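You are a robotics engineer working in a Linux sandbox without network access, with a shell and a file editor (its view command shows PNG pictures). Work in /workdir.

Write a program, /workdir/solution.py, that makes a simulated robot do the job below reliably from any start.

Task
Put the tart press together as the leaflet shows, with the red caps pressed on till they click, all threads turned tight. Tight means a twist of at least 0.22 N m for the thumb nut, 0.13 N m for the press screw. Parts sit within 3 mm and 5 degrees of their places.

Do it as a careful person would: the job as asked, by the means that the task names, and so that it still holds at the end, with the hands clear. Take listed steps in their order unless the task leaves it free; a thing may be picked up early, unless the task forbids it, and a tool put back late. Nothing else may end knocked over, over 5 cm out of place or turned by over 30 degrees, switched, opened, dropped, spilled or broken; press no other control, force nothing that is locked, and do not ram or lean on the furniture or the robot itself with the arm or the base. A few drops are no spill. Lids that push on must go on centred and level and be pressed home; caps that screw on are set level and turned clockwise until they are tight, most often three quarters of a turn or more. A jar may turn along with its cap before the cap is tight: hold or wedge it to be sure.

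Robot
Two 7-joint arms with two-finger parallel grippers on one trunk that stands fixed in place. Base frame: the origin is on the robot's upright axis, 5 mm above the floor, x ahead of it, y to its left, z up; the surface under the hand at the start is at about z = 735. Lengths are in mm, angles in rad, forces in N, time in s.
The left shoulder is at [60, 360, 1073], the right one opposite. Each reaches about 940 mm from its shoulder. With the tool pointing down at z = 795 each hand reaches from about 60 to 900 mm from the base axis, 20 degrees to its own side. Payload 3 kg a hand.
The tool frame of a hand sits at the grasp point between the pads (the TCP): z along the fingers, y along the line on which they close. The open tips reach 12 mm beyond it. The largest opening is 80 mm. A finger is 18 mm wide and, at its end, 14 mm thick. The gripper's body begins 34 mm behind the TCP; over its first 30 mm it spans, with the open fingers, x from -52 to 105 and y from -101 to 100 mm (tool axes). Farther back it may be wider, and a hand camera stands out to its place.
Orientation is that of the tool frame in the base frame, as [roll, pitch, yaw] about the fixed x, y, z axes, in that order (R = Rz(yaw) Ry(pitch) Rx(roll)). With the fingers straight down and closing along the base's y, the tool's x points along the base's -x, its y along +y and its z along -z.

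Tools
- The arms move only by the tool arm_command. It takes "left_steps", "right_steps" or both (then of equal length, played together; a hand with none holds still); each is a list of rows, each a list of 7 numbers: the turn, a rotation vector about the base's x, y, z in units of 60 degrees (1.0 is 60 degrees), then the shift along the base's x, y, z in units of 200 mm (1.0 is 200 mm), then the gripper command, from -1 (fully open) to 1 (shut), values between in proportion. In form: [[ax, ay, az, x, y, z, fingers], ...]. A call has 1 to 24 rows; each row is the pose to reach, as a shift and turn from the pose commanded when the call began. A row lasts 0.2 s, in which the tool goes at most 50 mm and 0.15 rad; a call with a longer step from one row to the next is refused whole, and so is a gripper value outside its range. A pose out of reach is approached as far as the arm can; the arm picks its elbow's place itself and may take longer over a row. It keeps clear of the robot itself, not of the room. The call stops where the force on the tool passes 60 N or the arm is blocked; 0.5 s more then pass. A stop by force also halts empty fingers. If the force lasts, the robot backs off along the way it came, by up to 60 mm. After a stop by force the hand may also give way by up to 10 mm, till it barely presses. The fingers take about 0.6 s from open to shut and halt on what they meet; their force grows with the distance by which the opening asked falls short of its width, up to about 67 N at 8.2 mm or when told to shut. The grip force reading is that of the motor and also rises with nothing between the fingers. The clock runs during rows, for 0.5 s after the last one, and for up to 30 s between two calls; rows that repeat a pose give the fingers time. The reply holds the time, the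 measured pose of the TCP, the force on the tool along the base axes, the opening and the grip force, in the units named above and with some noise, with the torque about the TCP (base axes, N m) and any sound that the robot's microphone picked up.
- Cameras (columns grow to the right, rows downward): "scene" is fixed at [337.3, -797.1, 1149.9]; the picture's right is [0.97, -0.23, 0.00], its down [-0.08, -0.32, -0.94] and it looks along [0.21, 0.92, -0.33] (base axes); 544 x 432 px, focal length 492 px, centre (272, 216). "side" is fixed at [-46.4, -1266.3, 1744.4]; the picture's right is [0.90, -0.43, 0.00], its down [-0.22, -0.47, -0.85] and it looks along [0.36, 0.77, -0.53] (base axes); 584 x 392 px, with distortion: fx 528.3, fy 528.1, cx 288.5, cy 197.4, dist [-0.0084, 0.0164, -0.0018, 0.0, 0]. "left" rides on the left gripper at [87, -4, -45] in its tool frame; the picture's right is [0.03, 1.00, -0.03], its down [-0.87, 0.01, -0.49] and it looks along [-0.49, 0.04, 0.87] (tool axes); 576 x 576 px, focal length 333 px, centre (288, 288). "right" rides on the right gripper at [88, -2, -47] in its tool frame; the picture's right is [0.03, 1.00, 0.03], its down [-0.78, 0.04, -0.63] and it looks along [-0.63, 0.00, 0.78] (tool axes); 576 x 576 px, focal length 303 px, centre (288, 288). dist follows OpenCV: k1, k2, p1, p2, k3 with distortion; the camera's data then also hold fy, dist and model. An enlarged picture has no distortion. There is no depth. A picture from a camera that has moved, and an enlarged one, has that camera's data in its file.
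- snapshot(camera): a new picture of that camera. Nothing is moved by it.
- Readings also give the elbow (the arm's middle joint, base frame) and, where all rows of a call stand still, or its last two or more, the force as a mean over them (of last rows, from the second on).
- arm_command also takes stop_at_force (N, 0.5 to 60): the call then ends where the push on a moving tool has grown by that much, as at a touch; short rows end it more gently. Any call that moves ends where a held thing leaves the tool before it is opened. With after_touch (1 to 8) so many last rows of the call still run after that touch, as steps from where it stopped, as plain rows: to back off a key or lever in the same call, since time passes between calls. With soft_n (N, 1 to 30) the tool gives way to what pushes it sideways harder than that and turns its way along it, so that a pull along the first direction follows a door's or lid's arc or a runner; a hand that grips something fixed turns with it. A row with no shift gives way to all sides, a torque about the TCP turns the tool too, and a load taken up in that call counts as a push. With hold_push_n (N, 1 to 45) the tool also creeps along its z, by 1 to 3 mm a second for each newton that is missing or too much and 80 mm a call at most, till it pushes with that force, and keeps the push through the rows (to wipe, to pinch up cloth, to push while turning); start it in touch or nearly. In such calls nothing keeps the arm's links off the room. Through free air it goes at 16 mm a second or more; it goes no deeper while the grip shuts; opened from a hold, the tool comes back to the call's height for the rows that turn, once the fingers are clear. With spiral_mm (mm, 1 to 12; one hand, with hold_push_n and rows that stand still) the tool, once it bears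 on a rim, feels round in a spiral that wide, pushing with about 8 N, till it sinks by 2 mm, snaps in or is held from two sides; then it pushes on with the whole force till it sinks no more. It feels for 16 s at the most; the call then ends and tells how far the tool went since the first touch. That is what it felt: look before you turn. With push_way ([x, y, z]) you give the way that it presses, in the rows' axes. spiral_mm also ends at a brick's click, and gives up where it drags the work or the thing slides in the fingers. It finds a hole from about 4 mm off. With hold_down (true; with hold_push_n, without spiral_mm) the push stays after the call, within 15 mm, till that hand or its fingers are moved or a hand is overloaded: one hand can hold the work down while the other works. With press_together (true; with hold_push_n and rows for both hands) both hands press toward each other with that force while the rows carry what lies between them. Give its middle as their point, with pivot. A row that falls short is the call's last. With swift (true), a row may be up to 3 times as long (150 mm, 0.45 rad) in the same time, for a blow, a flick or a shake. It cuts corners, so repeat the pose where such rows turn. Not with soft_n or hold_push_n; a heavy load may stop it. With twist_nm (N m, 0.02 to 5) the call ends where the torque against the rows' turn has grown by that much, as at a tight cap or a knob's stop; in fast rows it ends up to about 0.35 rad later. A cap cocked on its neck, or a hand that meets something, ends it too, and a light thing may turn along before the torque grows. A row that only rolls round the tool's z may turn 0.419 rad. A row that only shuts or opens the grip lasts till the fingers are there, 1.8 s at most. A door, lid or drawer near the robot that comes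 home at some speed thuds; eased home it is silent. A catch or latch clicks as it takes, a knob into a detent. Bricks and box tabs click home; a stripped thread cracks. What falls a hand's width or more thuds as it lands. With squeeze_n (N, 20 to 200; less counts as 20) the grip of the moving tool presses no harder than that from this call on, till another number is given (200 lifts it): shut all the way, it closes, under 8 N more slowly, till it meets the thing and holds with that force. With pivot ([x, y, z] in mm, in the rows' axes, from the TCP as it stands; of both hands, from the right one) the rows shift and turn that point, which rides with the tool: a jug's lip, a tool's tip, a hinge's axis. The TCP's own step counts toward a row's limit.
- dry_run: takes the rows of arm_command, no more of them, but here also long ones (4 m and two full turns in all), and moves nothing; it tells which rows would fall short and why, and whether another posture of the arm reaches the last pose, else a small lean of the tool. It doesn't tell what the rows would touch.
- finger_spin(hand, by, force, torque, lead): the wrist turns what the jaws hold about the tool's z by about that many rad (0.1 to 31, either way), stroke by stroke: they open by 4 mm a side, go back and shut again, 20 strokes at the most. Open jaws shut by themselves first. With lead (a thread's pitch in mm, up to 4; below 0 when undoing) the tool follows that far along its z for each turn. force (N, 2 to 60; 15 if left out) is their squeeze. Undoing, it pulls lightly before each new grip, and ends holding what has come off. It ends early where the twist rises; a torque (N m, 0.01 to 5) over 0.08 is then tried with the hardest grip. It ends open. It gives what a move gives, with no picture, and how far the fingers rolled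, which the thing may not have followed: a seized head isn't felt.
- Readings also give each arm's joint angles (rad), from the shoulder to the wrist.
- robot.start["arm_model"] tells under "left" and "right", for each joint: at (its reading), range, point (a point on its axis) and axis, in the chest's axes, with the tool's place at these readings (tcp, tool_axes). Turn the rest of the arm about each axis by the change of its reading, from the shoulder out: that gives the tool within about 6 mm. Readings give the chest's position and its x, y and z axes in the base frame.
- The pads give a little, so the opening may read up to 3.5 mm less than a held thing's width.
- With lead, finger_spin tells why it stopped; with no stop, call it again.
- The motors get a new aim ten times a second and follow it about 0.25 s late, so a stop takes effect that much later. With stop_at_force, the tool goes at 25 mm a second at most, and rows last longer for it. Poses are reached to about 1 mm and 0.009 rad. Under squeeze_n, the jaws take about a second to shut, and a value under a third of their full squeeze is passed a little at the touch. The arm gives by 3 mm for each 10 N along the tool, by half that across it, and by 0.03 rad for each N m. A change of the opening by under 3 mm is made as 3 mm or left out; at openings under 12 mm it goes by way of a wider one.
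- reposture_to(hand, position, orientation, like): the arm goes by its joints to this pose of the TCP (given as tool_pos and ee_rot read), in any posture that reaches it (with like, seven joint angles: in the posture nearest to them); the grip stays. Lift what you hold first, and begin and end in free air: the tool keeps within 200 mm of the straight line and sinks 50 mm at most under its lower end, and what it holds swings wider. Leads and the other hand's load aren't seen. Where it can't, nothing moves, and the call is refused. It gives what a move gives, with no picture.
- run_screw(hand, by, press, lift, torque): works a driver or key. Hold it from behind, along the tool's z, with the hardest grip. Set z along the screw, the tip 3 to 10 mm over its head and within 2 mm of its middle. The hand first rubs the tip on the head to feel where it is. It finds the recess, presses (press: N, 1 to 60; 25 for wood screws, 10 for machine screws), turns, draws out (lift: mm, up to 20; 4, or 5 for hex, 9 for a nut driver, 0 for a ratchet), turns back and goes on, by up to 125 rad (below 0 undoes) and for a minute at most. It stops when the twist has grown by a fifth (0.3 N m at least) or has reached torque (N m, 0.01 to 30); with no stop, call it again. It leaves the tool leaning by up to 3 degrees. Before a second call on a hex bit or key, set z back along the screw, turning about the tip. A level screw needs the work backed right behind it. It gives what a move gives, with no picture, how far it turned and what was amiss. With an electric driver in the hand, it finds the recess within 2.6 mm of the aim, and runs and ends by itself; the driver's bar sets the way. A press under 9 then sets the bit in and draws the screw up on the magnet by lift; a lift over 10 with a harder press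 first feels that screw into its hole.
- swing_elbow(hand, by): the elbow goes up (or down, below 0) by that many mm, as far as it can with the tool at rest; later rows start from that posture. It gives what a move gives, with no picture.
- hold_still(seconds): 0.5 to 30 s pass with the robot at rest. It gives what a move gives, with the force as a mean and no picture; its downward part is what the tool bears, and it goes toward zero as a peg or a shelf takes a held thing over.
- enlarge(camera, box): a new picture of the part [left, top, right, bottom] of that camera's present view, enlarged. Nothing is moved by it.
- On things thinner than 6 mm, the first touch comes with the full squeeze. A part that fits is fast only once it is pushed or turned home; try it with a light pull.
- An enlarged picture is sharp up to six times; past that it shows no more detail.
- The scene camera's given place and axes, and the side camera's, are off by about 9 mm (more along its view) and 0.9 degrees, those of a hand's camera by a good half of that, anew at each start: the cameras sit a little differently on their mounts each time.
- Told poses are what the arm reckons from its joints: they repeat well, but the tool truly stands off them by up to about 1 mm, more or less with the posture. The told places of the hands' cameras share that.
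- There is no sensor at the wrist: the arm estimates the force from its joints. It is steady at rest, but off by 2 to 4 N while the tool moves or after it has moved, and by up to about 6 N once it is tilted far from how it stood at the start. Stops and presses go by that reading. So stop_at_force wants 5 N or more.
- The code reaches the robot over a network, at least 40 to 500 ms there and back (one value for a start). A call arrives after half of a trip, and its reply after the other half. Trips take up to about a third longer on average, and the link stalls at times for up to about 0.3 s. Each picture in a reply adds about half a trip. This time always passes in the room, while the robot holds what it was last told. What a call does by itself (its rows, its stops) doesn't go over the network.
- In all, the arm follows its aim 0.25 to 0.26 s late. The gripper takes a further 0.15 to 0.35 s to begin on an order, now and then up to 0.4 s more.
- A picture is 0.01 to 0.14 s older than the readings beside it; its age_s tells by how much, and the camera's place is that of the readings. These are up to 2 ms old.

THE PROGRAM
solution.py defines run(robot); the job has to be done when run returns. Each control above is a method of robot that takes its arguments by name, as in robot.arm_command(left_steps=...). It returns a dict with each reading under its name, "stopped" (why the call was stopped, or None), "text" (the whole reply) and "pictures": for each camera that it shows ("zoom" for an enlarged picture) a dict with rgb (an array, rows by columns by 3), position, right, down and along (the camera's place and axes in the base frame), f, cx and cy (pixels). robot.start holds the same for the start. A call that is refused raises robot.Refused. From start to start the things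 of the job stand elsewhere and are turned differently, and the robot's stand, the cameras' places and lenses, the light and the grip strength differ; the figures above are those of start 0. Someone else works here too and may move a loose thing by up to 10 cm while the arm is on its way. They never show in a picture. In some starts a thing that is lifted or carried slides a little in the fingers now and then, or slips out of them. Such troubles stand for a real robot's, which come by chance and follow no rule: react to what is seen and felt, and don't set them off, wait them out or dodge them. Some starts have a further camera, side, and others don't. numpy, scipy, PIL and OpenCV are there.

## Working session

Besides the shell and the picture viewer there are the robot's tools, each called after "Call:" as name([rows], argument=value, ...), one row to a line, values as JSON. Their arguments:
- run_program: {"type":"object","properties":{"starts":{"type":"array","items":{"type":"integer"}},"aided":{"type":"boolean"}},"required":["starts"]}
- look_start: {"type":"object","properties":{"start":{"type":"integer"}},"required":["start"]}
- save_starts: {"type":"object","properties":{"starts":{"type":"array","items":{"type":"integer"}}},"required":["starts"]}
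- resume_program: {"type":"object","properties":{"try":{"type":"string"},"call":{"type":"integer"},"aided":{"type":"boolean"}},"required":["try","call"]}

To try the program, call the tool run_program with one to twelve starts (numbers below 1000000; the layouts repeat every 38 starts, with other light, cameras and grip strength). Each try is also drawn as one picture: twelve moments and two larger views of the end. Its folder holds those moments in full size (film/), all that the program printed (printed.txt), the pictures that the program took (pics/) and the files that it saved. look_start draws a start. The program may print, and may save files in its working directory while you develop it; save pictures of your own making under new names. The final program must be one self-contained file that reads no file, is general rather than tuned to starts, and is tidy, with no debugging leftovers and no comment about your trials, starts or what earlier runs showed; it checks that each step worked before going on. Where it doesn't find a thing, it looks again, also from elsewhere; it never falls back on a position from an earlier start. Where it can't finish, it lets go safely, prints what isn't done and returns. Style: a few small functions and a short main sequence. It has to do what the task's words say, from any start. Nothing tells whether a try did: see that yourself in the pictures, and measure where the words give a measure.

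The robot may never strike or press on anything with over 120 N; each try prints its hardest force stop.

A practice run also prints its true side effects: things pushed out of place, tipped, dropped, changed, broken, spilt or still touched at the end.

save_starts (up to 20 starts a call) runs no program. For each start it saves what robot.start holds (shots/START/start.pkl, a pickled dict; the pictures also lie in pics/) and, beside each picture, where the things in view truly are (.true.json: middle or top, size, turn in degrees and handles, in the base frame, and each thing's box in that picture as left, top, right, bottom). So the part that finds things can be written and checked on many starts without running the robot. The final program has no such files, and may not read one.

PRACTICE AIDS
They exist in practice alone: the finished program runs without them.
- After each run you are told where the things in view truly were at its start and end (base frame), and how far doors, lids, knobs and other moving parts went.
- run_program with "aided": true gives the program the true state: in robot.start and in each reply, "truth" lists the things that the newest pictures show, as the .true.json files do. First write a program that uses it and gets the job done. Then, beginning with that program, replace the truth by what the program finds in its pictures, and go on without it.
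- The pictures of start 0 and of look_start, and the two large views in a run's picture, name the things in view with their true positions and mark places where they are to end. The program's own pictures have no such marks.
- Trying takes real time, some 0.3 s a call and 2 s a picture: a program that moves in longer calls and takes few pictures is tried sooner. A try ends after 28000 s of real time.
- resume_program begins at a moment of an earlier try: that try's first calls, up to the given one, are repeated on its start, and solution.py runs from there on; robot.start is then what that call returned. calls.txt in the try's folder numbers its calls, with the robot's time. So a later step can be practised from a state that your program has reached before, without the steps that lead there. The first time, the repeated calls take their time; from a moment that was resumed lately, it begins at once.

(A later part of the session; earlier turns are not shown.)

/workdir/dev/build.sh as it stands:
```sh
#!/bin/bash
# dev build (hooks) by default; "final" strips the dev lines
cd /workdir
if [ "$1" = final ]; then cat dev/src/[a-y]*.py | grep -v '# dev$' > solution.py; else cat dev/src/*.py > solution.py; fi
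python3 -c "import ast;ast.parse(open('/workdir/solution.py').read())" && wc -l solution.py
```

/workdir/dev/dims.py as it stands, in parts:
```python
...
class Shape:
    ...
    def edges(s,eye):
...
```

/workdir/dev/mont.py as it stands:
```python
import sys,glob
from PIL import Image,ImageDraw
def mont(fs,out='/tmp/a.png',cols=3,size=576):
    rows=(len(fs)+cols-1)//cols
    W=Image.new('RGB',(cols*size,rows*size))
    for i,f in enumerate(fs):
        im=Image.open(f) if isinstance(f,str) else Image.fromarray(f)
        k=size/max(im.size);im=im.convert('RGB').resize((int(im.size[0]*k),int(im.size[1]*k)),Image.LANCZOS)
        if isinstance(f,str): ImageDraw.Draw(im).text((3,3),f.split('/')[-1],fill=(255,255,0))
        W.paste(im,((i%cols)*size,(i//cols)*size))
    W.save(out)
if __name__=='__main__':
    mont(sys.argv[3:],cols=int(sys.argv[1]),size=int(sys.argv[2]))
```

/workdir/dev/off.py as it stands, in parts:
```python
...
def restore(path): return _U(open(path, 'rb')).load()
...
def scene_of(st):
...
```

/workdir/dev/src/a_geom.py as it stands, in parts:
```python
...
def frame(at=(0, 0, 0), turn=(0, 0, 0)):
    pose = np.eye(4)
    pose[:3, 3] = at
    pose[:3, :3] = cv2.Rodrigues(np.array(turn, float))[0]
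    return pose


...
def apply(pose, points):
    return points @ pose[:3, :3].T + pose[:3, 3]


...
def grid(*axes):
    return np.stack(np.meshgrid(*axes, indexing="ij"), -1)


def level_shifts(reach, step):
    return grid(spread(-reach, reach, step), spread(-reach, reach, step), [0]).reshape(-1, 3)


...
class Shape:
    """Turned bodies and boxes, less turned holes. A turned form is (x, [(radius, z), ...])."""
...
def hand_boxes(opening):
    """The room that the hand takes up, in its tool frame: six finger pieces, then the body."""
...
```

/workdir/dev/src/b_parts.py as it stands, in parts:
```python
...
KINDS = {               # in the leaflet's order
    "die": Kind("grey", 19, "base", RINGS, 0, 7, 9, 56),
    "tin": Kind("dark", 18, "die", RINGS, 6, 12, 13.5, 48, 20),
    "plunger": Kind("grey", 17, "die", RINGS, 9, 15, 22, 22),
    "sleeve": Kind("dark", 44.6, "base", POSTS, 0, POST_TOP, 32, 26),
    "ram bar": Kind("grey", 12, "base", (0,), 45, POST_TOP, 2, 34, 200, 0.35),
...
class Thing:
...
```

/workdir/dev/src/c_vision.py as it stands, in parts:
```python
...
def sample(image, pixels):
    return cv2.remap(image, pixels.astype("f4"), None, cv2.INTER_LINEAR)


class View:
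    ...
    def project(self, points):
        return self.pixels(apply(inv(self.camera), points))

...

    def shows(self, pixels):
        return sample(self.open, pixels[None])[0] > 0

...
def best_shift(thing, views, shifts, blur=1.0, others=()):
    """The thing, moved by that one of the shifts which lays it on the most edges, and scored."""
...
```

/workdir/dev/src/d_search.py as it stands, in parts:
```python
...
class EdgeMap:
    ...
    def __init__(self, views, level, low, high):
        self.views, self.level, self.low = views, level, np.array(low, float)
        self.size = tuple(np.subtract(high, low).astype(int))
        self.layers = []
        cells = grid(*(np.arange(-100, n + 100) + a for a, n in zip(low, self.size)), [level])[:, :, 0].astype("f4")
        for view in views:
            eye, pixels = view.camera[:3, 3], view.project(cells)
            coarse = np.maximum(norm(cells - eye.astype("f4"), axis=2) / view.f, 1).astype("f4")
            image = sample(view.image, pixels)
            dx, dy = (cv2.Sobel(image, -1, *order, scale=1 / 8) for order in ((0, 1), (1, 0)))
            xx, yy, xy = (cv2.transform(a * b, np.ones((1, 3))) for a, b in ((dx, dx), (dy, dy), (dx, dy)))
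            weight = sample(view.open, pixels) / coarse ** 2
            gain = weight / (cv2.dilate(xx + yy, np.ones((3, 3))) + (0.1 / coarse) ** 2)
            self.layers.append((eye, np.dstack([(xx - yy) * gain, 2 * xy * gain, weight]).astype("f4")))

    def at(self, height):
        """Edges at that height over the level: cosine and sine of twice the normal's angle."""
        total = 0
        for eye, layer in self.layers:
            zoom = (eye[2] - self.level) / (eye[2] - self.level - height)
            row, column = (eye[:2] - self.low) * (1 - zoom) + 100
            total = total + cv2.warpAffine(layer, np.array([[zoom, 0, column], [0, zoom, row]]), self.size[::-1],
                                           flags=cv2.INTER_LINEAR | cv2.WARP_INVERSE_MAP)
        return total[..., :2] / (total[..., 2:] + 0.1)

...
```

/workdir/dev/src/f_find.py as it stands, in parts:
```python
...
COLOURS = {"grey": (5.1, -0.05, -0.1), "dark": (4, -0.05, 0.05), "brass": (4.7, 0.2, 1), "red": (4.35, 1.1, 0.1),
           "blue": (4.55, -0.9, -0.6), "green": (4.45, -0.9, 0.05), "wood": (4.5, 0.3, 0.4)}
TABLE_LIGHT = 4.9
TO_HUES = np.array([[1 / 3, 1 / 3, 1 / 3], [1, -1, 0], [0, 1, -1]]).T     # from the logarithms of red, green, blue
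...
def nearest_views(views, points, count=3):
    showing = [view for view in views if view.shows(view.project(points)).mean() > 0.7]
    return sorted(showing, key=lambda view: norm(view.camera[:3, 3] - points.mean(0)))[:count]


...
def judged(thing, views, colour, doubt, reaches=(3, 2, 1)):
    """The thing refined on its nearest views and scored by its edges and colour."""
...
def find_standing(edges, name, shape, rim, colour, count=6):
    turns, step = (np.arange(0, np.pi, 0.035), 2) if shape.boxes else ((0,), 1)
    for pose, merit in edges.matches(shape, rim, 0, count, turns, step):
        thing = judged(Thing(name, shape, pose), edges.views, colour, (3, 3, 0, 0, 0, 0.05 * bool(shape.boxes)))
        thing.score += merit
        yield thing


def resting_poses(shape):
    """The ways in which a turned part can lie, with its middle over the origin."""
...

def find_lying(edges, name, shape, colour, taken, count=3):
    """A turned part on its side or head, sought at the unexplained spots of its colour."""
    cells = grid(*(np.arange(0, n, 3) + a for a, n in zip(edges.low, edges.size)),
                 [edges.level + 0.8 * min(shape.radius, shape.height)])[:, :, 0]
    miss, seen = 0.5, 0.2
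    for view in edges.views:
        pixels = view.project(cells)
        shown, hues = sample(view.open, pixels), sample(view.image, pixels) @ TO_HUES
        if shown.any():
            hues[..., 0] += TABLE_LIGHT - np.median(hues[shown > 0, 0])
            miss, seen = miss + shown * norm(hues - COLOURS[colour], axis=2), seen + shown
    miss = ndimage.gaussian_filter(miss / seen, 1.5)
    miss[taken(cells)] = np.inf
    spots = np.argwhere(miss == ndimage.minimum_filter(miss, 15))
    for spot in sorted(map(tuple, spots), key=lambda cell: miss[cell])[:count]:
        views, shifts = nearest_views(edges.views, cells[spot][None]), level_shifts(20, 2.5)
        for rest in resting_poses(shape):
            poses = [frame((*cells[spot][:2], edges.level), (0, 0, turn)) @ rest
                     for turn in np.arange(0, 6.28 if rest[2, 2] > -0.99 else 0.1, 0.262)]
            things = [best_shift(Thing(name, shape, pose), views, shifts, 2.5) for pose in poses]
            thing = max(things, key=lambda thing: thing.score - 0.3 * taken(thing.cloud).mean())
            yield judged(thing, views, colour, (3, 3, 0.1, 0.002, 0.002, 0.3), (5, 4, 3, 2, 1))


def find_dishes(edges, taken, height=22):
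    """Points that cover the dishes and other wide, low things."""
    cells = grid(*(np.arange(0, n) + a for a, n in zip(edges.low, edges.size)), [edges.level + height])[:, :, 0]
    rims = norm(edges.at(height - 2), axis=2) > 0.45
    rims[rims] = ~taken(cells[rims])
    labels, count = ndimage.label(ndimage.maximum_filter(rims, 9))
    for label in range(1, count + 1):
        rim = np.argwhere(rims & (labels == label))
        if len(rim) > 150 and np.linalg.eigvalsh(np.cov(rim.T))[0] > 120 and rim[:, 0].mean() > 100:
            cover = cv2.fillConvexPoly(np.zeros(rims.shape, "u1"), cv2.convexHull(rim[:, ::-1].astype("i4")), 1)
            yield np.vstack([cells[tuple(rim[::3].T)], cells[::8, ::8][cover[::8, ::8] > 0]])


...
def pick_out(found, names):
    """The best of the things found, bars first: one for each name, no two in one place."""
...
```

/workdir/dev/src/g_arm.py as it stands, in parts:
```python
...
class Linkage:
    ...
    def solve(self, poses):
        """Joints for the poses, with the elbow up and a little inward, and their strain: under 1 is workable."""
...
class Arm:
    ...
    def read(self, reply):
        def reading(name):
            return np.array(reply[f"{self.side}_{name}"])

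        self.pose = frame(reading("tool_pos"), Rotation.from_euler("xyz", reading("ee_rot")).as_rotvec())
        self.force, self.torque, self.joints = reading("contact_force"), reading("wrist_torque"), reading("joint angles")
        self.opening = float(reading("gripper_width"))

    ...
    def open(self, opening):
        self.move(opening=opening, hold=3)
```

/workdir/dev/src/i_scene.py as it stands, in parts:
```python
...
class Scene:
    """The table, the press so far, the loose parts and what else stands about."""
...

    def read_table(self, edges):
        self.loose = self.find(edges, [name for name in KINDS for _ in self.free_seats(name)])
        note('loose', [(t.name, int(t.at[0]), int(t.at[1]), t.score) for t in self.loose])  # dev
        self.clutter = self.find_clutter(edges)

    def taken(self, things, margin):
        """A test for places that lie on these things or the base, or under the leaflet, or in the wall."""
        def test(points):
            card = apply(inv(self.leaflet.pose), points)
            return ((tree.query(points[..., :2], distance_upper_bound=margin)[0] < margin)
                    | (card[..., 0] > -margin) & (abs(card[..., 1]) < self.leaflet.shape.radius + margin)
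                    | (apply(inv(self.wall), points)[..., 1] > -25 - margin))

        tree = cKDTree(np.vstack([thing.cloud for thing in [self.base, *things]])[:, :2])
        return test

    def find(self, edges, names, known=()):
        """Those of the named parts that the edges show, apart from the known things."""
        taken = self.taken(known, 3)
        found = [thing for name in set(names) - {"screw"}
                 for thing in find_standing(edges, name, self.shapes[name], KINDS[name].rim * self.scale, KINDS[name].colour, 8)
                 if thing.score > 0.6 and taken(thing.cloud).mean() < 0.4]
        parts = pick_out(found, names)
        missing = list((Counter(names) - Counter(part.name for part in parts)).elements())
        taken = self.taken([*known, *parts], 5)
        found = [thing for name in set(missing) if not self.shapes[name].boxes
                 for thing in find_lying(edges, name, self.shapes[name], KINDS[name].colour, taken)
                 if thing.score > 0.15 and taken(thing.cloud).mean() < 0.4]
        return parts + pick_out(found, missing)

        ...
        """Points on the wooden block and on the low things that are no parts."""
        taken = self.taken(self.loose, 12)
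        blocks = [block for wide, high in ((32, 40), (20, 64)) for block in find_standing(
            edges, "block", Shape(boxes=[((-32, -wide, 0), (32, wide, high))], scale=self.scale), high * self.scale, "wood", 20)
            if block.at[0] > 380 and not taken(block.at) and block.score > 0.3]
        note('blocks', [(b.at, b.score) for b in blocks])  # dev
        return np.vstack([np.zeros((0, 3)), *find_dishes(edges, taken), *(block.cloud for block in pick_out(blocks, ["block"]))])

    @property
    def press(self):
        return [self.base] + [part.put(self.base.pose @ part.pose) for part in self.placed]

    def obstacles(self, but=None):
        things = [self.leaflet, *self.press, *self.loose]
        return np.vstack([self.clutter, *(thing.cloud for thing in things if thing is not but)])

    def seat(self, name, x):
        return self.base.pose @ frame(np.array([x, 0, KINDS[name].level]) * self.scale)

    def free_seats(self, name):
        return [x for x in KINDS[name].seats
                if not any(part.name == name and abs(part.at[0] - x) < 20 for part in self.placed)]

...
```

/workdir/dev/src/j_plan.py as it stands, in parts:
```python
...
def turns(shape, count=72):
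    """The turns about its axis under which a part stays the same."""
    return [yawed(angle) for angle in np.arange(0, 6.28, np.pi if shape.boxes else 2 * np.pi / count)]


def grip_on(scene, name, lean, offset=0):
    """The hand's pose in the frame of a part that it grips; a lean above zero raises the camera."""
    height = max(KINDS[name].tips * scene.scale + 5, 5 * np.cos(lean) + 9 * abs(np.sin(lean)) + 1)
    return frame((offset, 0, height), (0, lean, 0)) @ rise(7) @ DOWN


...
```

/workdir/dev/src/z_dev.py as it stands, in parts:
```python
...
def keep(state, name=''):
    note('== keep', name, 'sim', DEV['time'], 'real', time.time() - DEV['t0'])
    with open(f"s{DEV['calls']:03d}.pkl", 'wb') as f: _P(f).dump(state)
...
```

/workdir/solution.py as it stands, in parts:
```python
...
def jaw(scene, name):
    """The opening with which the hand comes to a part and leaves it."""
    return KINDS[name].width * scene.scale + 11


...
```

```bash
cd /workdir/dev; cat >> off.py <<'EOF'
def why(sc,arm,pose,name,but=None):
    boxes=hand_boxes(jaw(sc,name)); out=[]
    for t in [sc.leaflet,*sc.press,*sc.loose,types.SimpleNamespace(name='clutter',cloud=sc.clutter)]:
        if t is but or not len(t.cloud): continue
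        near=apply(inv(pose),t.cloud)[:,None]
        g=np.maximum(boxes[:,0]-near,near-boxes[:,1]); g=(norm(np.maximum(g,0),axis=2)+np.minimum(g.max(2),0)).min(0)
        out+=[f"{t.name}/{'pad f2 f3 pad f2 f3 palm body back cam boom wrist'.split()[k]}:{g[k]:.0f}" for k in np.where(g<4)[0]]
    return f'strain {arm.links.solve([pose])[1][0]:.2f} '+' '.join(out)
EOF
python3 - <<'EOF'
exec(open('/workdir/dev/off.py').read())
sc=restore('/workdir/runs/015_start0/s273.pkl')
part=[p for p in sc.loose if p.name=='ram bar'][0]
for t in turns(part.shape):
  for off in range(-105,106,15):
    pose=part.pose@t@grip_on(sc,'ram bar',0,off); print(off,int(pose[1,3]),why(sc,sc.arms[0],pose,'ram bar',part))
  print('seat',why(sc,sc.arms[0],sc.seat('ram bar',0)@t@grip_on(sc,'ram bar',.35),'ram bar',part))
  break
EOF
python3 mont.py 2 576 ../runs/015_start0/o221_012.jpg ../runs/015_start0/film/03_180s.png
```

```text
-105 -23 strain 1.24 base/palm:2 base/body:-5 plunger/palm:-6 plunger/body:-14 sleeve/palm:-4 sleeve/body:3
-90 -9 strain 1.21 plunger/palm:-6 plunger/body:-17 sleeve/body:4
-75 5 strain 1.18 base/f2:3 plunger/palm:-6 plunger/body:-17
-60 20 strain 1.15 base/f2:1 plunger/palm:-6 plunger/body:-12
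-45 35 strain 1.12 base/f2:-1 plunger/palm:3 plunger/body:1
-30 49 strain 1.09 base/pad:2 base/f2:-1 plunger/palm:1 plunger/body:-2
-15 64 strain 1.05 base/pad:-0 base/f2:-1 base/f3:3 base/wrist:-1 plunger/palm:-6 plunger/body:-17
0 79 strain 1.02 base/pad:-2 base/f2:-1 base/f3:2 base/wrist:-3 plunger/palm:-7 plunger/body:-21
15 93 strain 0.99 base/pad:-4 base/f2:-1 base/f3:2 base/wrist:-3 plunger/palm:-7 plunger/body:-21 sleeve/body:4
30 108 strain 0.96 base/pad:-6 base/f2:-1 base/palm:-1 base/body:-10 base/wrist:-3 plunger/palm:-7 plunger/body:-11 sleeve/palm:-8 sleeve/body:3
45 123 strain 0.92 base/pad:-6 base/f2:-1 base/palm:-6 base/body:-25 base/wrist:-3 plunger/palm:2 plunger/body:1 sleeve/palm:-8 sleeve/body:3
60 138 strain 0.89 base/pad:-6 base/f2:-1 base/palm:-6 base/body:-32 base/wrist:-3 sleeve/palm:-8 sleeve/body:3
75 152 strain 0.86 base/pad:-7 base/f2:-1 base/palm:-6 base/body:-19 base/wrist:-3 sleeve/palm:-8 sleeve/body:3
90 167 strain 0.82 base/pad:-5 base/f2:-1 base/body:-4 base/wrist:-3 sleeve/palm:-2 sleeve/body:3
105 182 strain 0.78 base/wrist:-3
seat strain 0.09 
```

View /tmp/a.png

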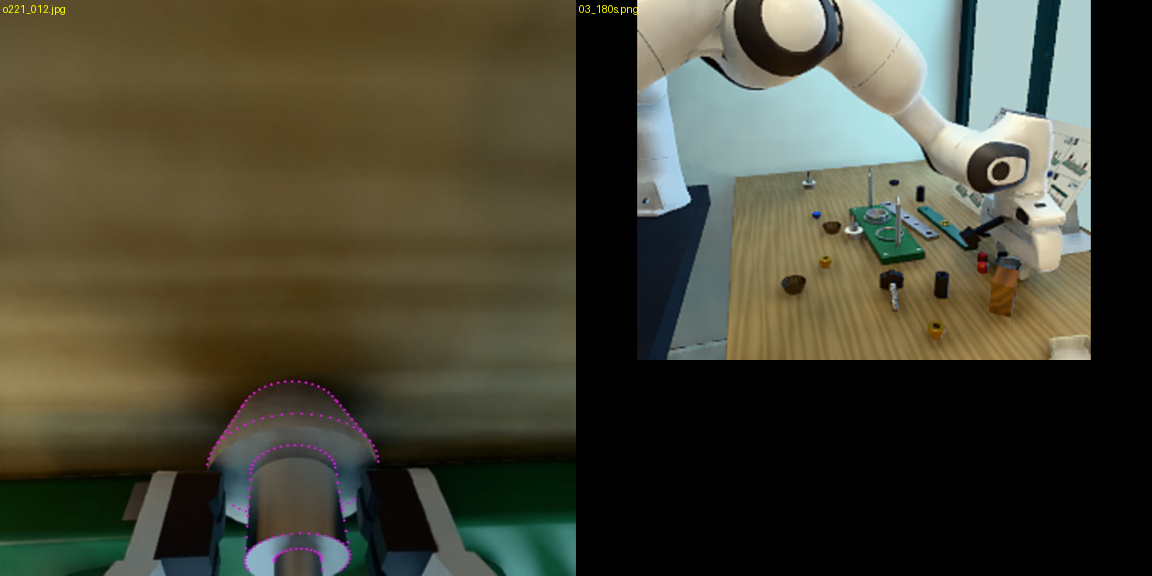

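```bash
cd /workdir/dev; python3 - <<'EOF'
p='src/f_find.py';s=open(p).read()
a=s.index("def find_lying(");b=s.index("def find_dishes(")
s=s[:a]+'''def coloured_spots(edges, colour, height, known, taken, count):
    """The places at that height that look most like the colour, where no known thing is in the way."""
    cells, miss, seen = edges.cells(height)[::3, ::3], 0.5, 0.2
    for view in edges.views:
        pixels = view.project(cells)
        shown, hues = sample(view.clear_of(known), pixels), sample(view.image, pixels) @ TO_HUES
        if shown.any():
            hues[..., 0] += TABLE_LIGHT - np.median(hues[shown > 0, 0])
            miss, seen = miss + shown * norm(hues - COLOURS[colour], axis=2), seen + shown
    miss = ndimage.gaussian_filter(miss / seen, 1.2)
    miss[taken(cells)] = np.inf
    spots = np.argwhere(miss == ndimage.minimum_filter(miss, 15))
    return [cells[spot] for spot in sorted(map(tuple, spots), key=lambda spot: miss[spot])[:count]]


def find_lying(edges, name, shape, colour, known, taken):
    """A turned part on its side or head, sought at the unexplained spots of its colour."""
    for spot in coloured_spots(edges, colour, 0.9 * min(shape.radius, shape.height), known, taken, 6):
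        views, shifts = nearest_views(edges.views, spot[None]), level_shifts(20, 2.5)
        for rest in resting_poses(shape):
            poses = [frame((*spot[:2], edges.level), (0, 0, turn)) @ rest
                     for turn in np.arange(0, 6.28 if rest[2, 2] > -0.99 else 0.1, 0.262)]
            things = [best_shift(Thing(name, shape, pose), views, shifts, 2.5) for pose in poses]
            for thing in sorted(things, key=lambda thing: 0.3 * taken(thing.cloud).mean() - thing.score)[:2]:
                yield judged(thing, views, colour, (3, 3, 0.1, 0.002, 0.002, 0.3), (5, 4, 3, 2, 1))


def find_block(edges, scale, taken):
    shapes = [Shape(boxes=[((-32, -wide, 0), (32, wide, high))], scale=scale) for wide, high in ((32, 40), (20, 64))]
    return pick_out([block for shape in shapes for block in find_standing(edges, "block", shape, shape.height, "wood", 20)
                     if block.at[0] > 380 and not taken(block.at) and block.score > 0.3], ["block"])


'''+s[b:]
s=s.replace('''    cells = grid(*(np.arange(0, n) + a for a, n in zip(edges.low, edges.size)), [edges.level + height])[:, :, 0]
    rims = norm(edges.at(height - 2), axis=2) > 0.45
''','''    cells, rims = edges.cells(height), norm(edges.at(height - 2), axis=2) > 0.45
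''')
open(p,'w').write(s)
p='src/d_search.py';s=open(p).read()
s=s.replace('''        cells = grid(*(np.arange(-100, n + 100) + a for a, n in zip(low, self.size)), [level])[:, :, 0].astype("f4")
''','''        cells = self.cells(0, 100).astype("f4")
''')
s=s.replace('''    def at(self, height):''','''    def cells(self, height, margin=0):
        return grid(*(np.arange(-margin, n + margin) + a for a, n in zip(self.low, self.size)), [self.level + height])[:, :, 0]

    def at(self, height):''')
open(p,'w').write(s)
p='src/c_vision.py';s=open(p).read()
s=s.replace('''    def shows(self, pixels):''','''    def clear_of(self, things):
        """A mask of the pixels that show neither the hand nor these things."""
        pixels = self.project(np.vstack([thing.cloud for thing in things]))
        clear = self.open.copy()
        clear[tuple(np.rint(pixels[self.shows(pixels), ::-1]).astype(int).T)] = 0
        return cv2.erode(clear, np.ones((5, 5), "u1"))

    def shows(self, pixels):''')
open(p,'w').write(s)
p='src/i_scene.py';s=open(p).read()
a=s.index("    def read_table(");b=s.index("    def taken(")
s=s[:a]+'''    def read_table(self, edges):
        """Find the parts that stand upright, the wooden block, the parts that lie, and the rest."""
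        names, taken = [name for name in KINDS for _ in self.free_seats(name)], self.taken([], 3)
        self.loose = pick_out([part for name in set(names) - {"screw"} for part in find_standing(
            edges, name, self.shapes[name], KINDS[name].rim * self.scale, KINDS[name].colour, 8)
            if part.score > 0.6 and taken(part.cloud).mean() < 0.4], names)
        block = find_block(edges, self.scale, self.taken(self.loose, 12))
        names = list((Counter(names) - Counter(part.name for part in self.loose)).elements())
        known, taken = self.press + self.loose + block, self.taken(self.loose + block, 5)
        self.loose += pick_out([part for name in set(names) if not self.shapes[name].boxes
                                for part in find_lying(edges, name, self.shapes[name], KINDS[name].colour, known, taken)
                                if part.score > 0.15 and taken(part.cloud).mean() < 0.4], names)
        self.clutter = np.vstack([np.zeros((0, 3)), *(thing.cloud for thing in block),
                                  *find_dishes(edges, self.taken(self.loose + block, 12))])
        note('loose', len(self.loose), [(t.name[:3], int(t.at[0]), int(t.at[1]), t.score) for t in (block + self.loose[::-1])])  # dev

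'''+s[b:]
a=s.index("    def find(self");b=s.index("    @property\n    def press")
s=s[:a]+s[b:]
open(p,'w').write(s)
EOF
cat > t2.py <<'EOF'
exec(open('/workdir/dev/off.py').read())
def note(*a): pass
for st in map(int,sys.argv[1:]):
    t0=time.time();sc=scene_of(st); print(st,len(sc.loose),[(t.at,t.pose[:3,2],round(t.score,2)) for t in sc.loose if t.name=='screw'],time.time()-t0)
EOF
rm scene*.pkl; export OMP_NUM_THREADS=1 OPENBLAS_NUM_THREADS=1; python3 t2.py 0 1 3 5 & python3 t2.py 6 8 10 11; wait
```

```text
6 18 [(array([ 834.47, -432.77,  745.41]), array([-0.03,  0.96,  0.28]), np.float64(0.31))] 22.1575345993042
8 18 [(array([ 622.51, -150.2 ,  743.01]), array([0.3 , 0.91, 0.28]), np.float64(0.29))] 23.304687976837158
10 18 [(array([ 470.59, -302.05,  742.74]), array([0.92, 0.28, 0.28]), np.float64(0.25))] 24.199295043945312
11 18 [(array([ 819.24, -290.72,  751.11]), array([0.44, 0.85, 0.28]), np.float64(0.27))] 23.792866706848145
0 18 [(array([ 522.93, -258.04,  738.44]), array([0.28, 0.92, 0.28]), np.float64(0.25))] 22.925307750701904
1 18 [(array([ 703.65, -398.22,  752.48]), array([-0.95,  0.15,  0.28]), np.float64(0.42))] 23.11419439315796
3 17 [] 23.497059106826782
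5 18 [(array([ 570.93, -306.66,  736.99]), array([ 0.95, -0.12,  0.28]), np.float64(0.26))] 23.970669984817505
```

```bash
cd /workdir/dev; cat > exp.py <<'EOF'
def _run(robot):
    keep(Scene([Arm(robot, "left"), Arm(robot, "right")]))
EOF
./build.sh
```

```text
1143 solution.py
```

Call:
run_program(starts=[2,4,7,9,12,13,14,15,16,17], aided=true)

```text
start 2: the program ran to its end; ended at 102 s after 64 calls; force stops 0; side effects: none; picture: runs/016_start2/film.png
truly, at the start (base frame, mm): press die middle [847.0, -317.0, 751.0], turned -31.0 degrees; fluted tart tin middle [910.0, -250.0, 751.0], turned -113.0 degrees; press plunger middle [772.0, 248.0, 771.0], turned -74.0 degrees; stop sleeve middle [778.0, 489.0, 764.0], turned 162.0 degrees; guide bush middle [421.0, -121.0, 752.0], turned 105.0 degrees; press die middle [433.0, 149.0, 751.0], turned -145.0 degrees; fluted tart tin middle [528.0, 293.0, 751.0], turned -114.0 degrees; press plunger middle [545.0, -142.0, 771.0], turned -79.0 degrees; stop sleeve middle [683.0, -160.0, 764.0], turned 145.0 degrees; guide bush middle [583.0, -178.0, 752.0], turned 152.0 degrees; ram bar middle [767.0, -48.0, 748.0], turned -78.0 degrees; thrust pad middle [447.0, 7.0, 751.0], turned 129.0 degrees; press bridge middle [672.0, 131.0, 750.0], turned -80.0 degrees; plunger cap middle [485.0, 113.0, 751.0], turned 116.0 degrees; thumb nut middle [580.0, 438.0, 750.0], turned 152.0 degrees; plunger cap middle [754.0, -355.0, 751.0], turned 33.0 degrees
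truly, at the end (base frame, mm): press die middle [847.0, -317.0, 751.0], turned -31.0 degrees; fluted tart tin middle [910.0, -250.0, 751.0], turned -113.0 degrees; press plunger middle [772.0, 248.0, 771.0], turned -74.0 degrees; stop sleeve middle [778.0, 489.0, 764.0], turned 162.0 degrees; guide bush middle [421.0, -121.0, 752.0], turned 105.0 degrees; press die middle [433.0, 149.0, 751.0], turned -145.0 degrees; fluted tart tin middle [528.0, 293.0, 751.0], turned -114.0 degrees; press plunger middle [545.0, -142.0, 771.0], turned -79.0 degrees; stop sleeve middle [683.0, -160.0, 764.0], turned 145.0 degrees; guide bush middle [583.0, -178.0, 752.0], turned 152.0 degrees; ram bar middle [767.0, -48.0, 748.0], turned -78.0 degrees; thrust pad middle [447.0, 7.0, 751.0], turned 129.0 degrees; press bridge middle [672.0, 131.0, 750.0], turned -80.0 degrees; plunger cap middle [485.0, 113.0, 751.0], turned 116.0 degrees; thumb nut middle [580.0, 438.0, 750.0], turned 152.0 degrees; plunger cap middle [754.0, -355.0, 751.0], turned 33.0 degrees

start 4: the program ran to its end; ended at 118 s after 64 calls; force stops 0; side effects: none; picture: runs/016_start4/film.png
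truly, at the start (base frame, mm): press die middle [407.0, 218.0, 754.0], turned -71.0 degrees; fluted tart tin middle [529.0, -118.0, 754.0], turned -156.0 degrees; press plunger middle [561.0, 553.0, 774.0], turned 57.0 degrees; stop sleeve middle [468.0, 27.0, 767.0], turned 13.0 degrees; guide bush middle [786.0, -218.0, 755.0], turned 100.0 degrees; press die middle [586.0, 471.0, 754.0], turned 66.0 degrees; fluted tart tin middle [355.0, 333.0, 754.0], turned -43.0 degrees; press plunger middle [778.0, 472.0, 774.0], turned -68.0 degrees; stop sleeve middle [510.0, 123.0, 767.0], turned -64.0 degrees; guide bush middle [795.0, -74.0, 755.0], turned 152.0 degrees; ram bar middle [754.0, 193.0, 751.0], turned 98.0 degrees; thrust pad middle [484.0, 198.0, 754.0], turned -178.0 degrees; press bridge middle [675.0, 216.0, 753.0], turned 109.0 degrees; plunger cap middle [593.0, 391.0, 754.0], turned 155.0 degrees; thumb nut middle [657.0, 73.0, 753.0], turned -40.0 degrees; plunger cap middle [645.0, 167.0, 754.0], turned 4.0 degrees
truly, at the end (base frame, mm): press die middle [407.0, 218.0, 754.0], turned -71.0 degrees; fluted tart tin middle [529.0, -118.0, 754.0], turned -156.0 degrees; press plunger middle [561.0, 553.0, 774.0], turned 57.0 degrees; stop sleeve middle [468.0, 27.0, 767.0], turned 13.0 degrees; guide bush middle [786.0, -218.0, 755.0], turned 100.0 degrees; press die middle [586.0, 471.0, 754.0], turned 66.0 degrees; fluted tart tin middle [355.0, 333.0, 754.0], turned -43.0 degrees; press plunger middle [778.0, 472.0, 774.0], turned -68.0 degrees; stop sleeve middle [510.0, 123.0, 767.0], turned -64.0 degrees; guide bush middle [795.0, -74.0, 755.0], turned 152.0 degrees; ram bar middle [754.0, 193.0, 751.0], turned 98.0 degrees; thrust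 pad middle [484.0, 198.0, 754.0], turned -178.0 degrees; press bridge middle [675.0, 216.0, 753.0], turned 109.0 degrees; plunger cap middle [593.0, 391.0, 754.0], turned 155.0 degrees; thumb nut middle [657.0, 73.0, 753.0], turned -40.0 degrees; plunger cap middle [645.0, 167.0, 754.0], turned 4.0 degrees

start 7: the program ran to its end; ended at 107 s after 64 calls; force stops 0; side effects: none; picture: runs/016_start7/film.png
truly, at the start (base frame, mm): press die middle [503.0, -248.0, 744.0], turned 147.0 degrees; fluted tart tin middle [677.0, -268.0, 744.0], turned -27.0 degrees; press plunger middle [645.0, 287.0, 763.0], turned -3.0 degrees; stop sleeve middle [415.0, -116.0, 756.0], turned -9.0 degrees; guide bush middle [556.0, -288.0, 745.0], turned 81.0 degrees; press die middle [787.0, 176.0, 744.0], turned -82.0 degrees; fluted tart tin middle [494.0, -54.0, 744.0], turned 4.0 degrees; press plunger middle [563.0, 245.0, 763.0], turned 24.0 degrees; stop sleeve middle [825.0, -241.0, 756.0], turned 155.0 degrees; guide bush middle [698.0, 404.0, 745.0], turned 141.0 degrees; ram bar middle [762.0, -27.0, 741.0], turned 100.0 degrees; thrust pad middle [459.0, -18.0, 744.0], turned 154.0 degrees; press bridge middle [684.0, 104.0, 743.0], turned 99.0 degrees; plunger cap middle [713.0, -191.0, 744.0], turned -159.0 degrees; thumb nut middle [425.0, 187.0, 743.0], turned 137.0 degrees; plunger cap middle [653.0, -197.0, 744.0], turned 2.0 degrees
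truly, at the end (base frame, mm): press die middle [503.0, -248.0, 744.0], turned 147.0 degrees; fluted tart tin middle [677.0, -268.0, 744.0], turned -27.0 degrees; press plunger middle [645.0, 287.0, 763.0], turned -3.0 degrees; stop sleeve middle [415.0, -116.0, 756.0], turned -9.0 degrees; guide bush middle [556.0, -288.0, 745.0], turned 81.0 degrees; press die middle [787.0, 176.0, 744.0], turned -82.0 degrees; fluted tart tin middle [494.0, -54.0, 744.0], turned 4.0 degrees; press plunger middle [563.0, 245.0, 763.0], turned 24.0 degrees; stop sleeve middle [825.0, -241.0, 756.0], turned 155.0 degrees; guide bush middle [698.0, 404.0, 745.0], turned 141.0 degrees; ram bar middle [762.0, -27.0, 741.0], turned 100.0 degrees; thrust pad middle [459.0, -18.0, 744.0], turned 154.0 degrees; press bridge middle [684.0, 104.0, 743.0], turned 99.0 degrees; plunger cap middle [713.0, -191.0, 744.0], turned -159.0 degrees; thumb nut middle [425.0, 187.0, 743.0], turned 137.0 degrees; plunger cap middle [653.0, -197.0, 744.0], turned 2.0 degrees

start 9: the program did not end by itself; ended at 120 s after 64 calls; force stops 0; side effects: none; picture: runs/016_start9/film.png
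truly, at the start (base frame, mm): press die middle [873.0, -316.0, 748.0], turned -7.0 degrees; fluted tart tin middle [504.0, -30.0, 748.0], turned -46.0 degrees; press plunger middle [651.0, 179.0, 767.0], turned -39.0 degrees; stop sleeve middle [765.0, -254.0, 760.0], turned 73.0 degrees; guide bush middle [454.0, 199.0, 749.0], turned -155.0 degrees; press die middle [521.0, 55.0, 748.0], turned 50.0 degrees; fluted tart tin middle [799.0, 240.0, 748.0], turned -180.0 degrees; press plunger middle [708.0, 285.0, 767.0], turned 61.0 degrees; stop sleeve middle [792.0, -299.0, 760.0], turned 114.0 degrees; guide bush middle [668.0, -430.0, 749.0], turned -106.0 degrees; ram bar middle [807.0, -18.0, 745.0], turned 104.0 degrees; thrust pad middle [535.0, -430.0, 748.0], turned -65.0 degrees; press bridge middle [708.0, -26.0, 747.0], turned -100.0 degrees; plunger cap middle [456.0, -136.0, 748.0], turned 45.0 degrees; thumb nut middle [721.0, -248.0, 747.0], turned 143.0 degrees; plunger cap middle [657.0, -276.0, 748.0], turned -91.0 degrees
truly, at the end (base frame, mm): press die middle [873.0, -316.0, 748.0], turned -7.0 degrees; fluted tart tin middle [504.0, -30.0, 748.0], turned -46.0 degrees; press plunger middle [651.0, 179.0, 767.0], turned -39.0 degrees; stop sleeve middle [765.0, -254.0, 760.0], turned 73.0 degrees; guide bush middle [454.0, 199.0, 749.0], turned -155.0 degrees; press die middle [521.0, 55.0, 748.0], turned 50.0 degrees; fluted tart tin middle [799.0, 240.0, 748.0], turned -180.0 degrees; press plunger middle [708.0, 285.0, 767.0], turned 61.0 degrees; stop sleeve middle [792.0, -299.0, 760.0], turned 114.0 degrees; guide bush middle [668.0, -430.0, 749.0], turned -106.0 degrees; ram bar middle [807.0, -18.0, 745.0], turned 104.0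 degrees; thrust pad middle [535.0, -430.0, 748.0], turned -65.0 degrees; press bridge middle [708.0, -26.0, 747.0], turned -100.0 degrees; plunger cap middle [456.0, -136.0, 748.0], turned 45.0 degrees; thumb nut middle [721.0, -248.0, 747.0], turned 143.0 degrees; plunger cap middle [657.0, -276.0, 748.0], turned -91.0 degrees

start 12: the program ran to its end; ended at 113 s after 64 calls; force stops 0; side effects: none; picture: runs/016_start12/film.png
truly, at the start (base frame, mm): press die middle [776.0, 140.0, 757.0], turned 94.0 degrees; fluted tart tin middle [578.0, -331.0, 757.0], turned -167.0 degrees; press plunger middle [668.0, 227.0, 776.0], turned 67.0 degrees; stop sleeve middle [686.0, 342.0, 769.0], turned -83.0 degrees; guide bush middle [761.0, -335.0, 758.0], turned 62.0 degrees; press die middle [598.0, 218.0, 757.0], turned -18.0 degrees; fluted tart tin middle [612.0, -278.0, 757.0], turned -147.0 degrees; press plunger middle [664.0, -192.0, 776.0], turned 33.0 degrees; stop sleeve middle [804.0, -315.0, 769.0], turned 175.0 degrees; guide bush middle [535.0, -252.0, 758.0], turned -108.0 degrees; ram bar middle [758.0, -128.0, 754.0], turned -86.0 degrees; thrust pad middle [435.0, 337.0, 757.0], turned 98.0 degrees; press bridge middle [673.0, -39.0, 756.0], turned -88.0 degrees; plunger cap middle [391.0, -209.0, 757.0], turned -159.0 degrees; thumb nut middle [488.0, 23.0, 756.0], turned -30.0 degrees; plunger cap middle [680.0, -249.0, 757.0], turned 138.0 degrees
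truly, at the end (base frame, mm): press die middle [776.0, 140.0, 757.0], turned 94.0 degrees; fluted tart tin middle [578.0, -331.0, 757.0], turned -167.0 degrees; press plunger middle [668.0, 227.0, 776.0], turned 67.0 degrees; stop sleeve middle [686.0, 342.0, 769.0], turned -83.0 degrees; guide bush middle [761.0, -335.0, 758.0], turned 62.0 degrees; press die middle [598.0, 218.0, 757.0], turned -18.0 degrees; fluted tart tin middle [612.0, -278.0, 757.0], turned -147.0 degrees; press plunger middle [664.0, -192.0, 776.0], turned 33.0 degrees; stop sleeve middle [804.0, -315.0, 769.0], turned 175.0 degrees; guide bush middle [535.0, -252.0, 758.0], turned -108.0 degrees; ram bar middle [758.0, -128.0, 754.0], turned -86.0 degrees; thrust pad middle [435.0, 337.0, 757.0], turned 98.0 degrees; press bridge middle [673.0, -39.0, 756.0], turned -88.0 degrees; plunger cap middle [391.0, -209.0, 757.0], turned -159.0 degrees; thumb nut middle [488.0, 23.0, 756.0], turned -30.0 degrees; plunger cap middle [680.0, -249.0, 757.0], turned 138.0 degrees

start 13: the program did not end by itself; ended at 118 s after 64 calls; force stops 0; side effects: none; picture: runs/016_start13/film.png
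truly, at the start (base frame, mm): press die middle [517.0, -344.0, 750.0], turned -175.0 degrees; fluted tart tin middle [406.0, -237.0, 750.0], turned -63.0 degrees; press plunger middle [736.0, -384.0, 770.0], turned 104.0 degrees; stop sleeve middle [559.0, 181.0, 763.0], turned 110.0 degrees; guide bush middle [716.0, 149.0, 751.0], turned 38.0 degrees; press die middle [749.0, -250.0, 750.0], turned 85.0 degrees; fluted tart tin middle [452.0, -446.0, 750.0], turned 2.0 degrees; press plunger middle [371.0, -175.0, 770.0], turned 114.0 degrees; stop sleeve middle [597.0, 403.0, 763.0], turned 130.0 degrees; guide bush middle [653.0, 265.0, 751.0], turned -1.0 degrees; ram bar middle [761.0, -14.0, 747.0], turned -92.0 degrees; thrust pad middle [396.0, 53.0, 750.0], turned 77.0 degrees; press bridge middle [687.0, -6.0, 749.0], turned 84.0 degrees; plunger cap middle [467.0, -369.0, 750.0], turned 43.0 degrees; thumb nut middle [455.0, 327.0, 749.0], turned -164.0 degrees; plunger cap middle [399.0, -64.0, 750.0], turned 162.0 degrees
truly, at the end (base frame, mm): press die middle [517.0, -344.0, 750.0], turned -175.0 degrees; fluted tart tin middle [406.0, -237.0, 750.0], turned -63.0 degrees; press plunger middle [736.0, -384.0, 770.0], turned 104.0 degrees; stop sleeve middle [559.0, 181.0, 763.0], turned 110.0 degrees; guide bush middle [716.0, 149.0, 751.0], turned 38.0 degrees; press die middle [749.0, -250.0, 750.0], turned 85.0 degrees; fluted tart tin middle [452.0, -446.0, 750.0], turned 2.0 degrees; press plunger middle [371.0, -175.0, 770.0], turned 114.0 degrees; stop sleeve middle [597.0, 403.0, 763.0], turned 130.0 degrees; guide bush middle [653.0, 265.0, 751.0], turned -1.0 degrees; ram bar middle [761.0, -14.0, 747.0], turned -92.0 degrees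; thrust pad middle [396.0, 53.0, 750.0], turned 77.0 degrees; press bridge middle [687.0, -6.0, 749.0], turned 84.0 degrees; plunger cap middle [467.0, -369.0, 750.0], turned 43.0 degrees; thumb nut middle [455.0, 327.0, 749.0], turned -164.0 degrees; plunger cap middle [399.0, -64.0, 750.0], turned 162.0 degrees

start 14: the program ran to its end; ended at 103 s after 64 calls; force stops 0; side effects: none; picture: runs/016_start14/film.png
truly, at the start (base frame, mm): press die middle [583.0, -220.0, 757.0], turned 11.0 degrees; fluted tart tin middle [411.0, -171.0, 756.0], turned -20.0 degrees; press plunger middle [744.0, 211.0, 777.0], turned 173.0 degrees; stop sleeve middle [464.0, -378.0, 769.0], turned -137.0 degrees; guide bush middle [708.0, -196.0, 758.0], turned 139.0 degrees; press die middle [740.0, -271.0, 757.0], turned 155.0 degrees; fluted tart tin middle [463.0, 14.0, 756.0], turned 108.0 degrees; press plunger middle [835.0, 287.0, 777.0], turned -106.0 degrees; stop sleeve middle [469.0, -134.0, 769.0], turned -122.0 degrees; guide bush middle [644.0, 297.0, 758.0], turned 145.0 degrees; ram bar middle [778.0, -12.0, 753.0], turned -91.0 degrees; thrust pad middle [515.0, 84.0, 756.0], turned 119.0 degrees; press bridge middle [709.0, 8.0, 755.0], turned -83.0 degrees; plunger cap middle [381.0, -225.0, 756.0], turned -65.0 degrees; thumb nut middle [667.0, -254.0, 755.0], turned -90.0 degrees; plunger cap middle [496.0, 200.0, 756.0], turned -160.0 degrees
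truly, at the end (base frame, mm): press die middle [583.0, -220.0, 757.0], turned 11.0 degrees; fluted tart tin middle [411.0, -171.0, 756.0], turned -20.0 degrees; press plunger middle [744.0, 211.0, 777.0], turned 173.0 degrees; stop sleeve middle [464.0, -378.0, 769.0], turned -137.0 degrees; guide bush middle [708.0, -196.0, 758.0], turned 139.0 degrees; press die middle [740.0, -271.0, 757.0], turned 155.0 degrees; fluted tart tin middle [463.0, 14.0, 756.0], turned 108.0 degrees; press plunger middle [835.0, 287.0, 777.0], turned -106.0 degrees; stop sleeve middle [469.0, -134.0, 769.0], turned -122.0 degrees; guide bush middle [644.0, 297.0, 758.0], turned 145.0 degrees; ram bar middle [778.0, -12.0, 753.0], turned -91.0 degrees; thrust pad middle [515.0, 84.0, 756.0], turned 119.0 degrees; press bridge middle [709.0, 8.0, 755.0], turned -83.0 degrees; plunger cap middle [381.0, -225.0, 756.0], turned -65.0 degrees; thumb nut middle [667.0, -254.0, 755.0], turned -90.0 degrees; plunger cap middle [496.0, 200.0, 756.0], turned -160.0 degrees

start 15: the program ran to its end; ended at 109 s after 64 calls; force stops 0; side effects: none; picture: runs/016_start15/film.png
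truly, at the start (base frame, mm): press die middle [493.0, -189.0, 748.0], turned -43.0 degrees; fluted tart tin middle [712.0, -258.0, 747.0], turned 132.0 degrees; press plunger middle [631.0, -231.0, 767.0], turned 111.0 degrees; stop sleeve middle [573.0, 332.0, 760.0], turned 86.0 degrees; guide bush middle [767.0, -73.0, 749.0], turned -82.0 degrees; press die middle [455.0, 223.0, 748.0], turned 122.0 degrees; fluted tart tin middle [704.0, 255.0, 747.0], turned 75.0 degrees; press plunger middle [747.0, 362.0, 767.0], turned -108.0 degrees; stop sleeve middle [763.0, 5.0, 760.0], turned 19.0 degrees; guide bush middle [746.0, -143.0, 749.0], turned 16.0 degrees; ram bar middle [443.0, -8.0, 744.0], turned 94.0 degrees; thrust pad middle [713.0, 140.0, 747.0], turned -175.0 degrees; press bridge middle [650.0, -48.0, 746.0], turned 96.0 degrees; plunger cap middle [558.0, 218.0, 747.0], turned -66.0 degrees; thumb nut middle [586.0, -290.0, 746.0], turned 108.0 degrees; plunger cap middle [796.0, -287.0, 747.0], turned -80.0 degrees
truly, at the end (base frame, mm): press die middle [493.0, -189.0, 748.0], turned -43.0 degrees; fluted tart tin middle [712.0, -258.0, 747.0], turned 132.0 degrees; press plunger middle [631.0, -231.0, 767.0], turned 111.0 degrees; stop sleeve middle [573.0, 332.0, 760.0], turned 86.0 degrees; guide bush middle [767.0, -73.0, 749.0], turned -82.0 degrees; press die middle [455.0, 223.0, 748.0], turned 122.0 degrees; fluted tart tin middle [704.0, 255.0, 747.0], turned 75.0 degrees; press plunger middle [747.0, 362.0, 767.0], turned -108.0 degrees; stop sleeve middle [763.0, 5.0, 760.0], turned 19.0 degrees; guide bush middle [746.0, -143.0, 749.0], turned 16.0 degrees; ram bar middle [443.0, -8.0, 744.0], turned 94.0 degrees; thrust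 pad middle [713.0, 140.0, 747.0], turned -175.0 degrees; press bridge middle [650.0, -48.0, 746.0], turned 96.0 degrees; plunger cap middle [558.0, 218.0, 747.0], turned -66.0 degrees; thumb nut middle [586.0, -290.0, 746.0], turned 108.0 degrees; plunger cap middle [796.0, -287.0, 747.0], turned -80.0 degrees

start 16: the program ran to its end; ended at 123 s after 64 calls; force stops 0; side effects: none; picture: runs/016_start16/film.png
truly, at the start (base frame, mm): press die middle [388.0, -18.0, 750.0], turned 19.0 degrees; fluted tart tin middle [586.0, -232.0, 749.0], turned -92.0 degrees; press plunger middle [786.0, 444.0, 768.0], turned -158.0 degrees; stop sleeve middle [625.0, -93.0, 762.0], turned -103.0 degrees; guide bush middle [624.0, 366.0, 751.0], turned -155.0 degrees; press die middle [410.0, 97.0, 750.0], turned 92.0 degrees; fluted tart tin middle [499.0, -170.0, 749.0], turned -119.0 degrees; press plunger middle [530.0, -365.0, 768.0], turned -89.0 degrees; stop sleeve middle [770.0, 337.0, 762.0], turned 3.0 degrees; guide bush middle [446.0, -113.0, 751.0], turned -12.0 degrees; ram bar middle [765.0, 106.0, 746.0], turned 97.0 degrees; thrust pad middle [480.0, 411.0, 749.0], turned -134.0 degrees; press bridge middle [688.0, 101.0, 748.0], turned 99.0 degrees; plunger cap middle [807.0, -231.0, 749.0], turned -53.0 degrees; thumb nut middle [443.0, 187.0, 748.0], turned 99.0 degrees; plunger cap middle [747.0, -163.0, 749.0], turned -38.0 degrees
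truly, at the end (base frame, mm): press die middle [388.0, -18.0, 750.0], turned 19.0 degrees; fluted tart tin middle [586.0, -232.0, 749.0], turned -92.0 degrees; press plunger middle [786.0, 444.0, 768.0], turned -158.0 degrees; stop sleeve middle [625.0, -93.0, 762.0], turned -103.0 degrees; guide bush middle [624.0, 366.0, 751.0], turned -155.0 degrees; press die middle [410.0, 97.0, 750.0], turned 92.0 degrees; fluted tart tin middle [499.0, -170.0, 749.0], turned -119.0 degrees; press plunger middle [530.0, -365.0, 768.0], turned -89.0 degrees; stop sleeve middle [770.0, 337.0, 762.0], turned 3.0 degrees; guide bush middle [446.0, -113.0, 751.0], turned -12.0 degrees; ram bar middle [765.0, 106.0, 746.0], turned 97.0 degrees; thrust pad middle [480.0, 411.0, 749.0], turned -134.0 degrees; press bridge middle [688.0, 101.0, 748.0], turned 99.0 degrees; plunger cap middle [807.0, -231.0, 749.0], turned -53.0 degrees; thumb nut middle [443.0, 187.0, 748.0], turned 99.0 degrees; plunger cap middle [747.0, -163.0, 749.0], turned -38.0 degrees

start 17: the program ran to its end; ended at 117 s after 64 calls; force stops 0; side effects: none; picture: runs/016_start17/film.png
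truly, at the start (base frame, mm): press die middle [746.0, -252.0, 757.0], turned -94.0 degrees; fluted tart tin middle [410.0, -50.0, 756.0], turned -52.0 degrees; press plunger middle [536.0, -234.0, 776.0], turned 75.0 degrees; stop sleeve middle [593.0, 302.0, 769.0], turned 117.0 degrees; guide bush middle [776.0, -80.0, 758.0], turned 94.0 degrees; press die middle [708.0, 481.0, 757.0], turned 88.0 degrees; fluted tart tin middle [542.0, 293.0, 756.0], turned 30.0 degrees; press plunger middle [805.0, 368.0, 776.0], turned 110.0 degrees; stop sleeve middle [625.0, -96.0, 769.0], turned -129.0 degrees; guide bush middle [492.0, 173.0, 758.0], turned 52.0 degrees; ram bar middle [675.0, 82.0, 753.0], turned -95.0 degrees; thrust pad middle [718.0, -125.0, 756.0], turned -10.0 degrees; press bridge middle [767.0, 125.0, 755.0], turned 84.0 degrees; plunger cap middle [418.0, -222.0, 756.0], turned -53.0 degrees; thumb nut middle [669.0, 378.0, 755.0], turned 11.0 degrees; plunger cap middle [508.0, 60.0, 756.0], turned 176.0 degrees
truly, at the end (base frame, mm): press die middle [746.0, -252.0, 757.0], turned -94.0 degrees; fluted tart tin middle [410.0, -50.0, 756.0], turned -52.0 degrees; press plunger middle [536.0, -234.0, 776.0], turned 75.0 degrees; stop sleeve middle [593.0, 302.0, 769.0], turned 117.0 degrees; guide bush middle [776.0, -80.0, 758.0], turned 94.0 degrees; press die middle [708.0, 481.0, 757.0], turned 88.0 degrees; fluted tart tin middle [542.0, 293.0, 756.0], turned 30.0 degrees; press plunger middle [805.0, 368.0, 776.0], turned 110.0 degrees; stop sleeve middle [625.0, -96.0, 769.0], turned -129.0 degrees; guide bush middle [492.0, 173.0, 758.0], turned 52.0 degrees; ram bar middle [675.0, 82.0, 753.0], turned -95.0 degrees; thrust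 pad middle [718.0, -125.0, 756.0], turned -10.0 degrees; press bridge middle [767.0, 125.0, 755.0], turned 84.0 degrees; plunger cap middle [418.0, -222.0, 756.0], turned -53.0 degrees; thumb nut middle [669.0, 378.0, 755.0], turned 11.0 degrees; plunger cap middle [508.0, 60.0, 756.0], turned 176.0 degrees
```

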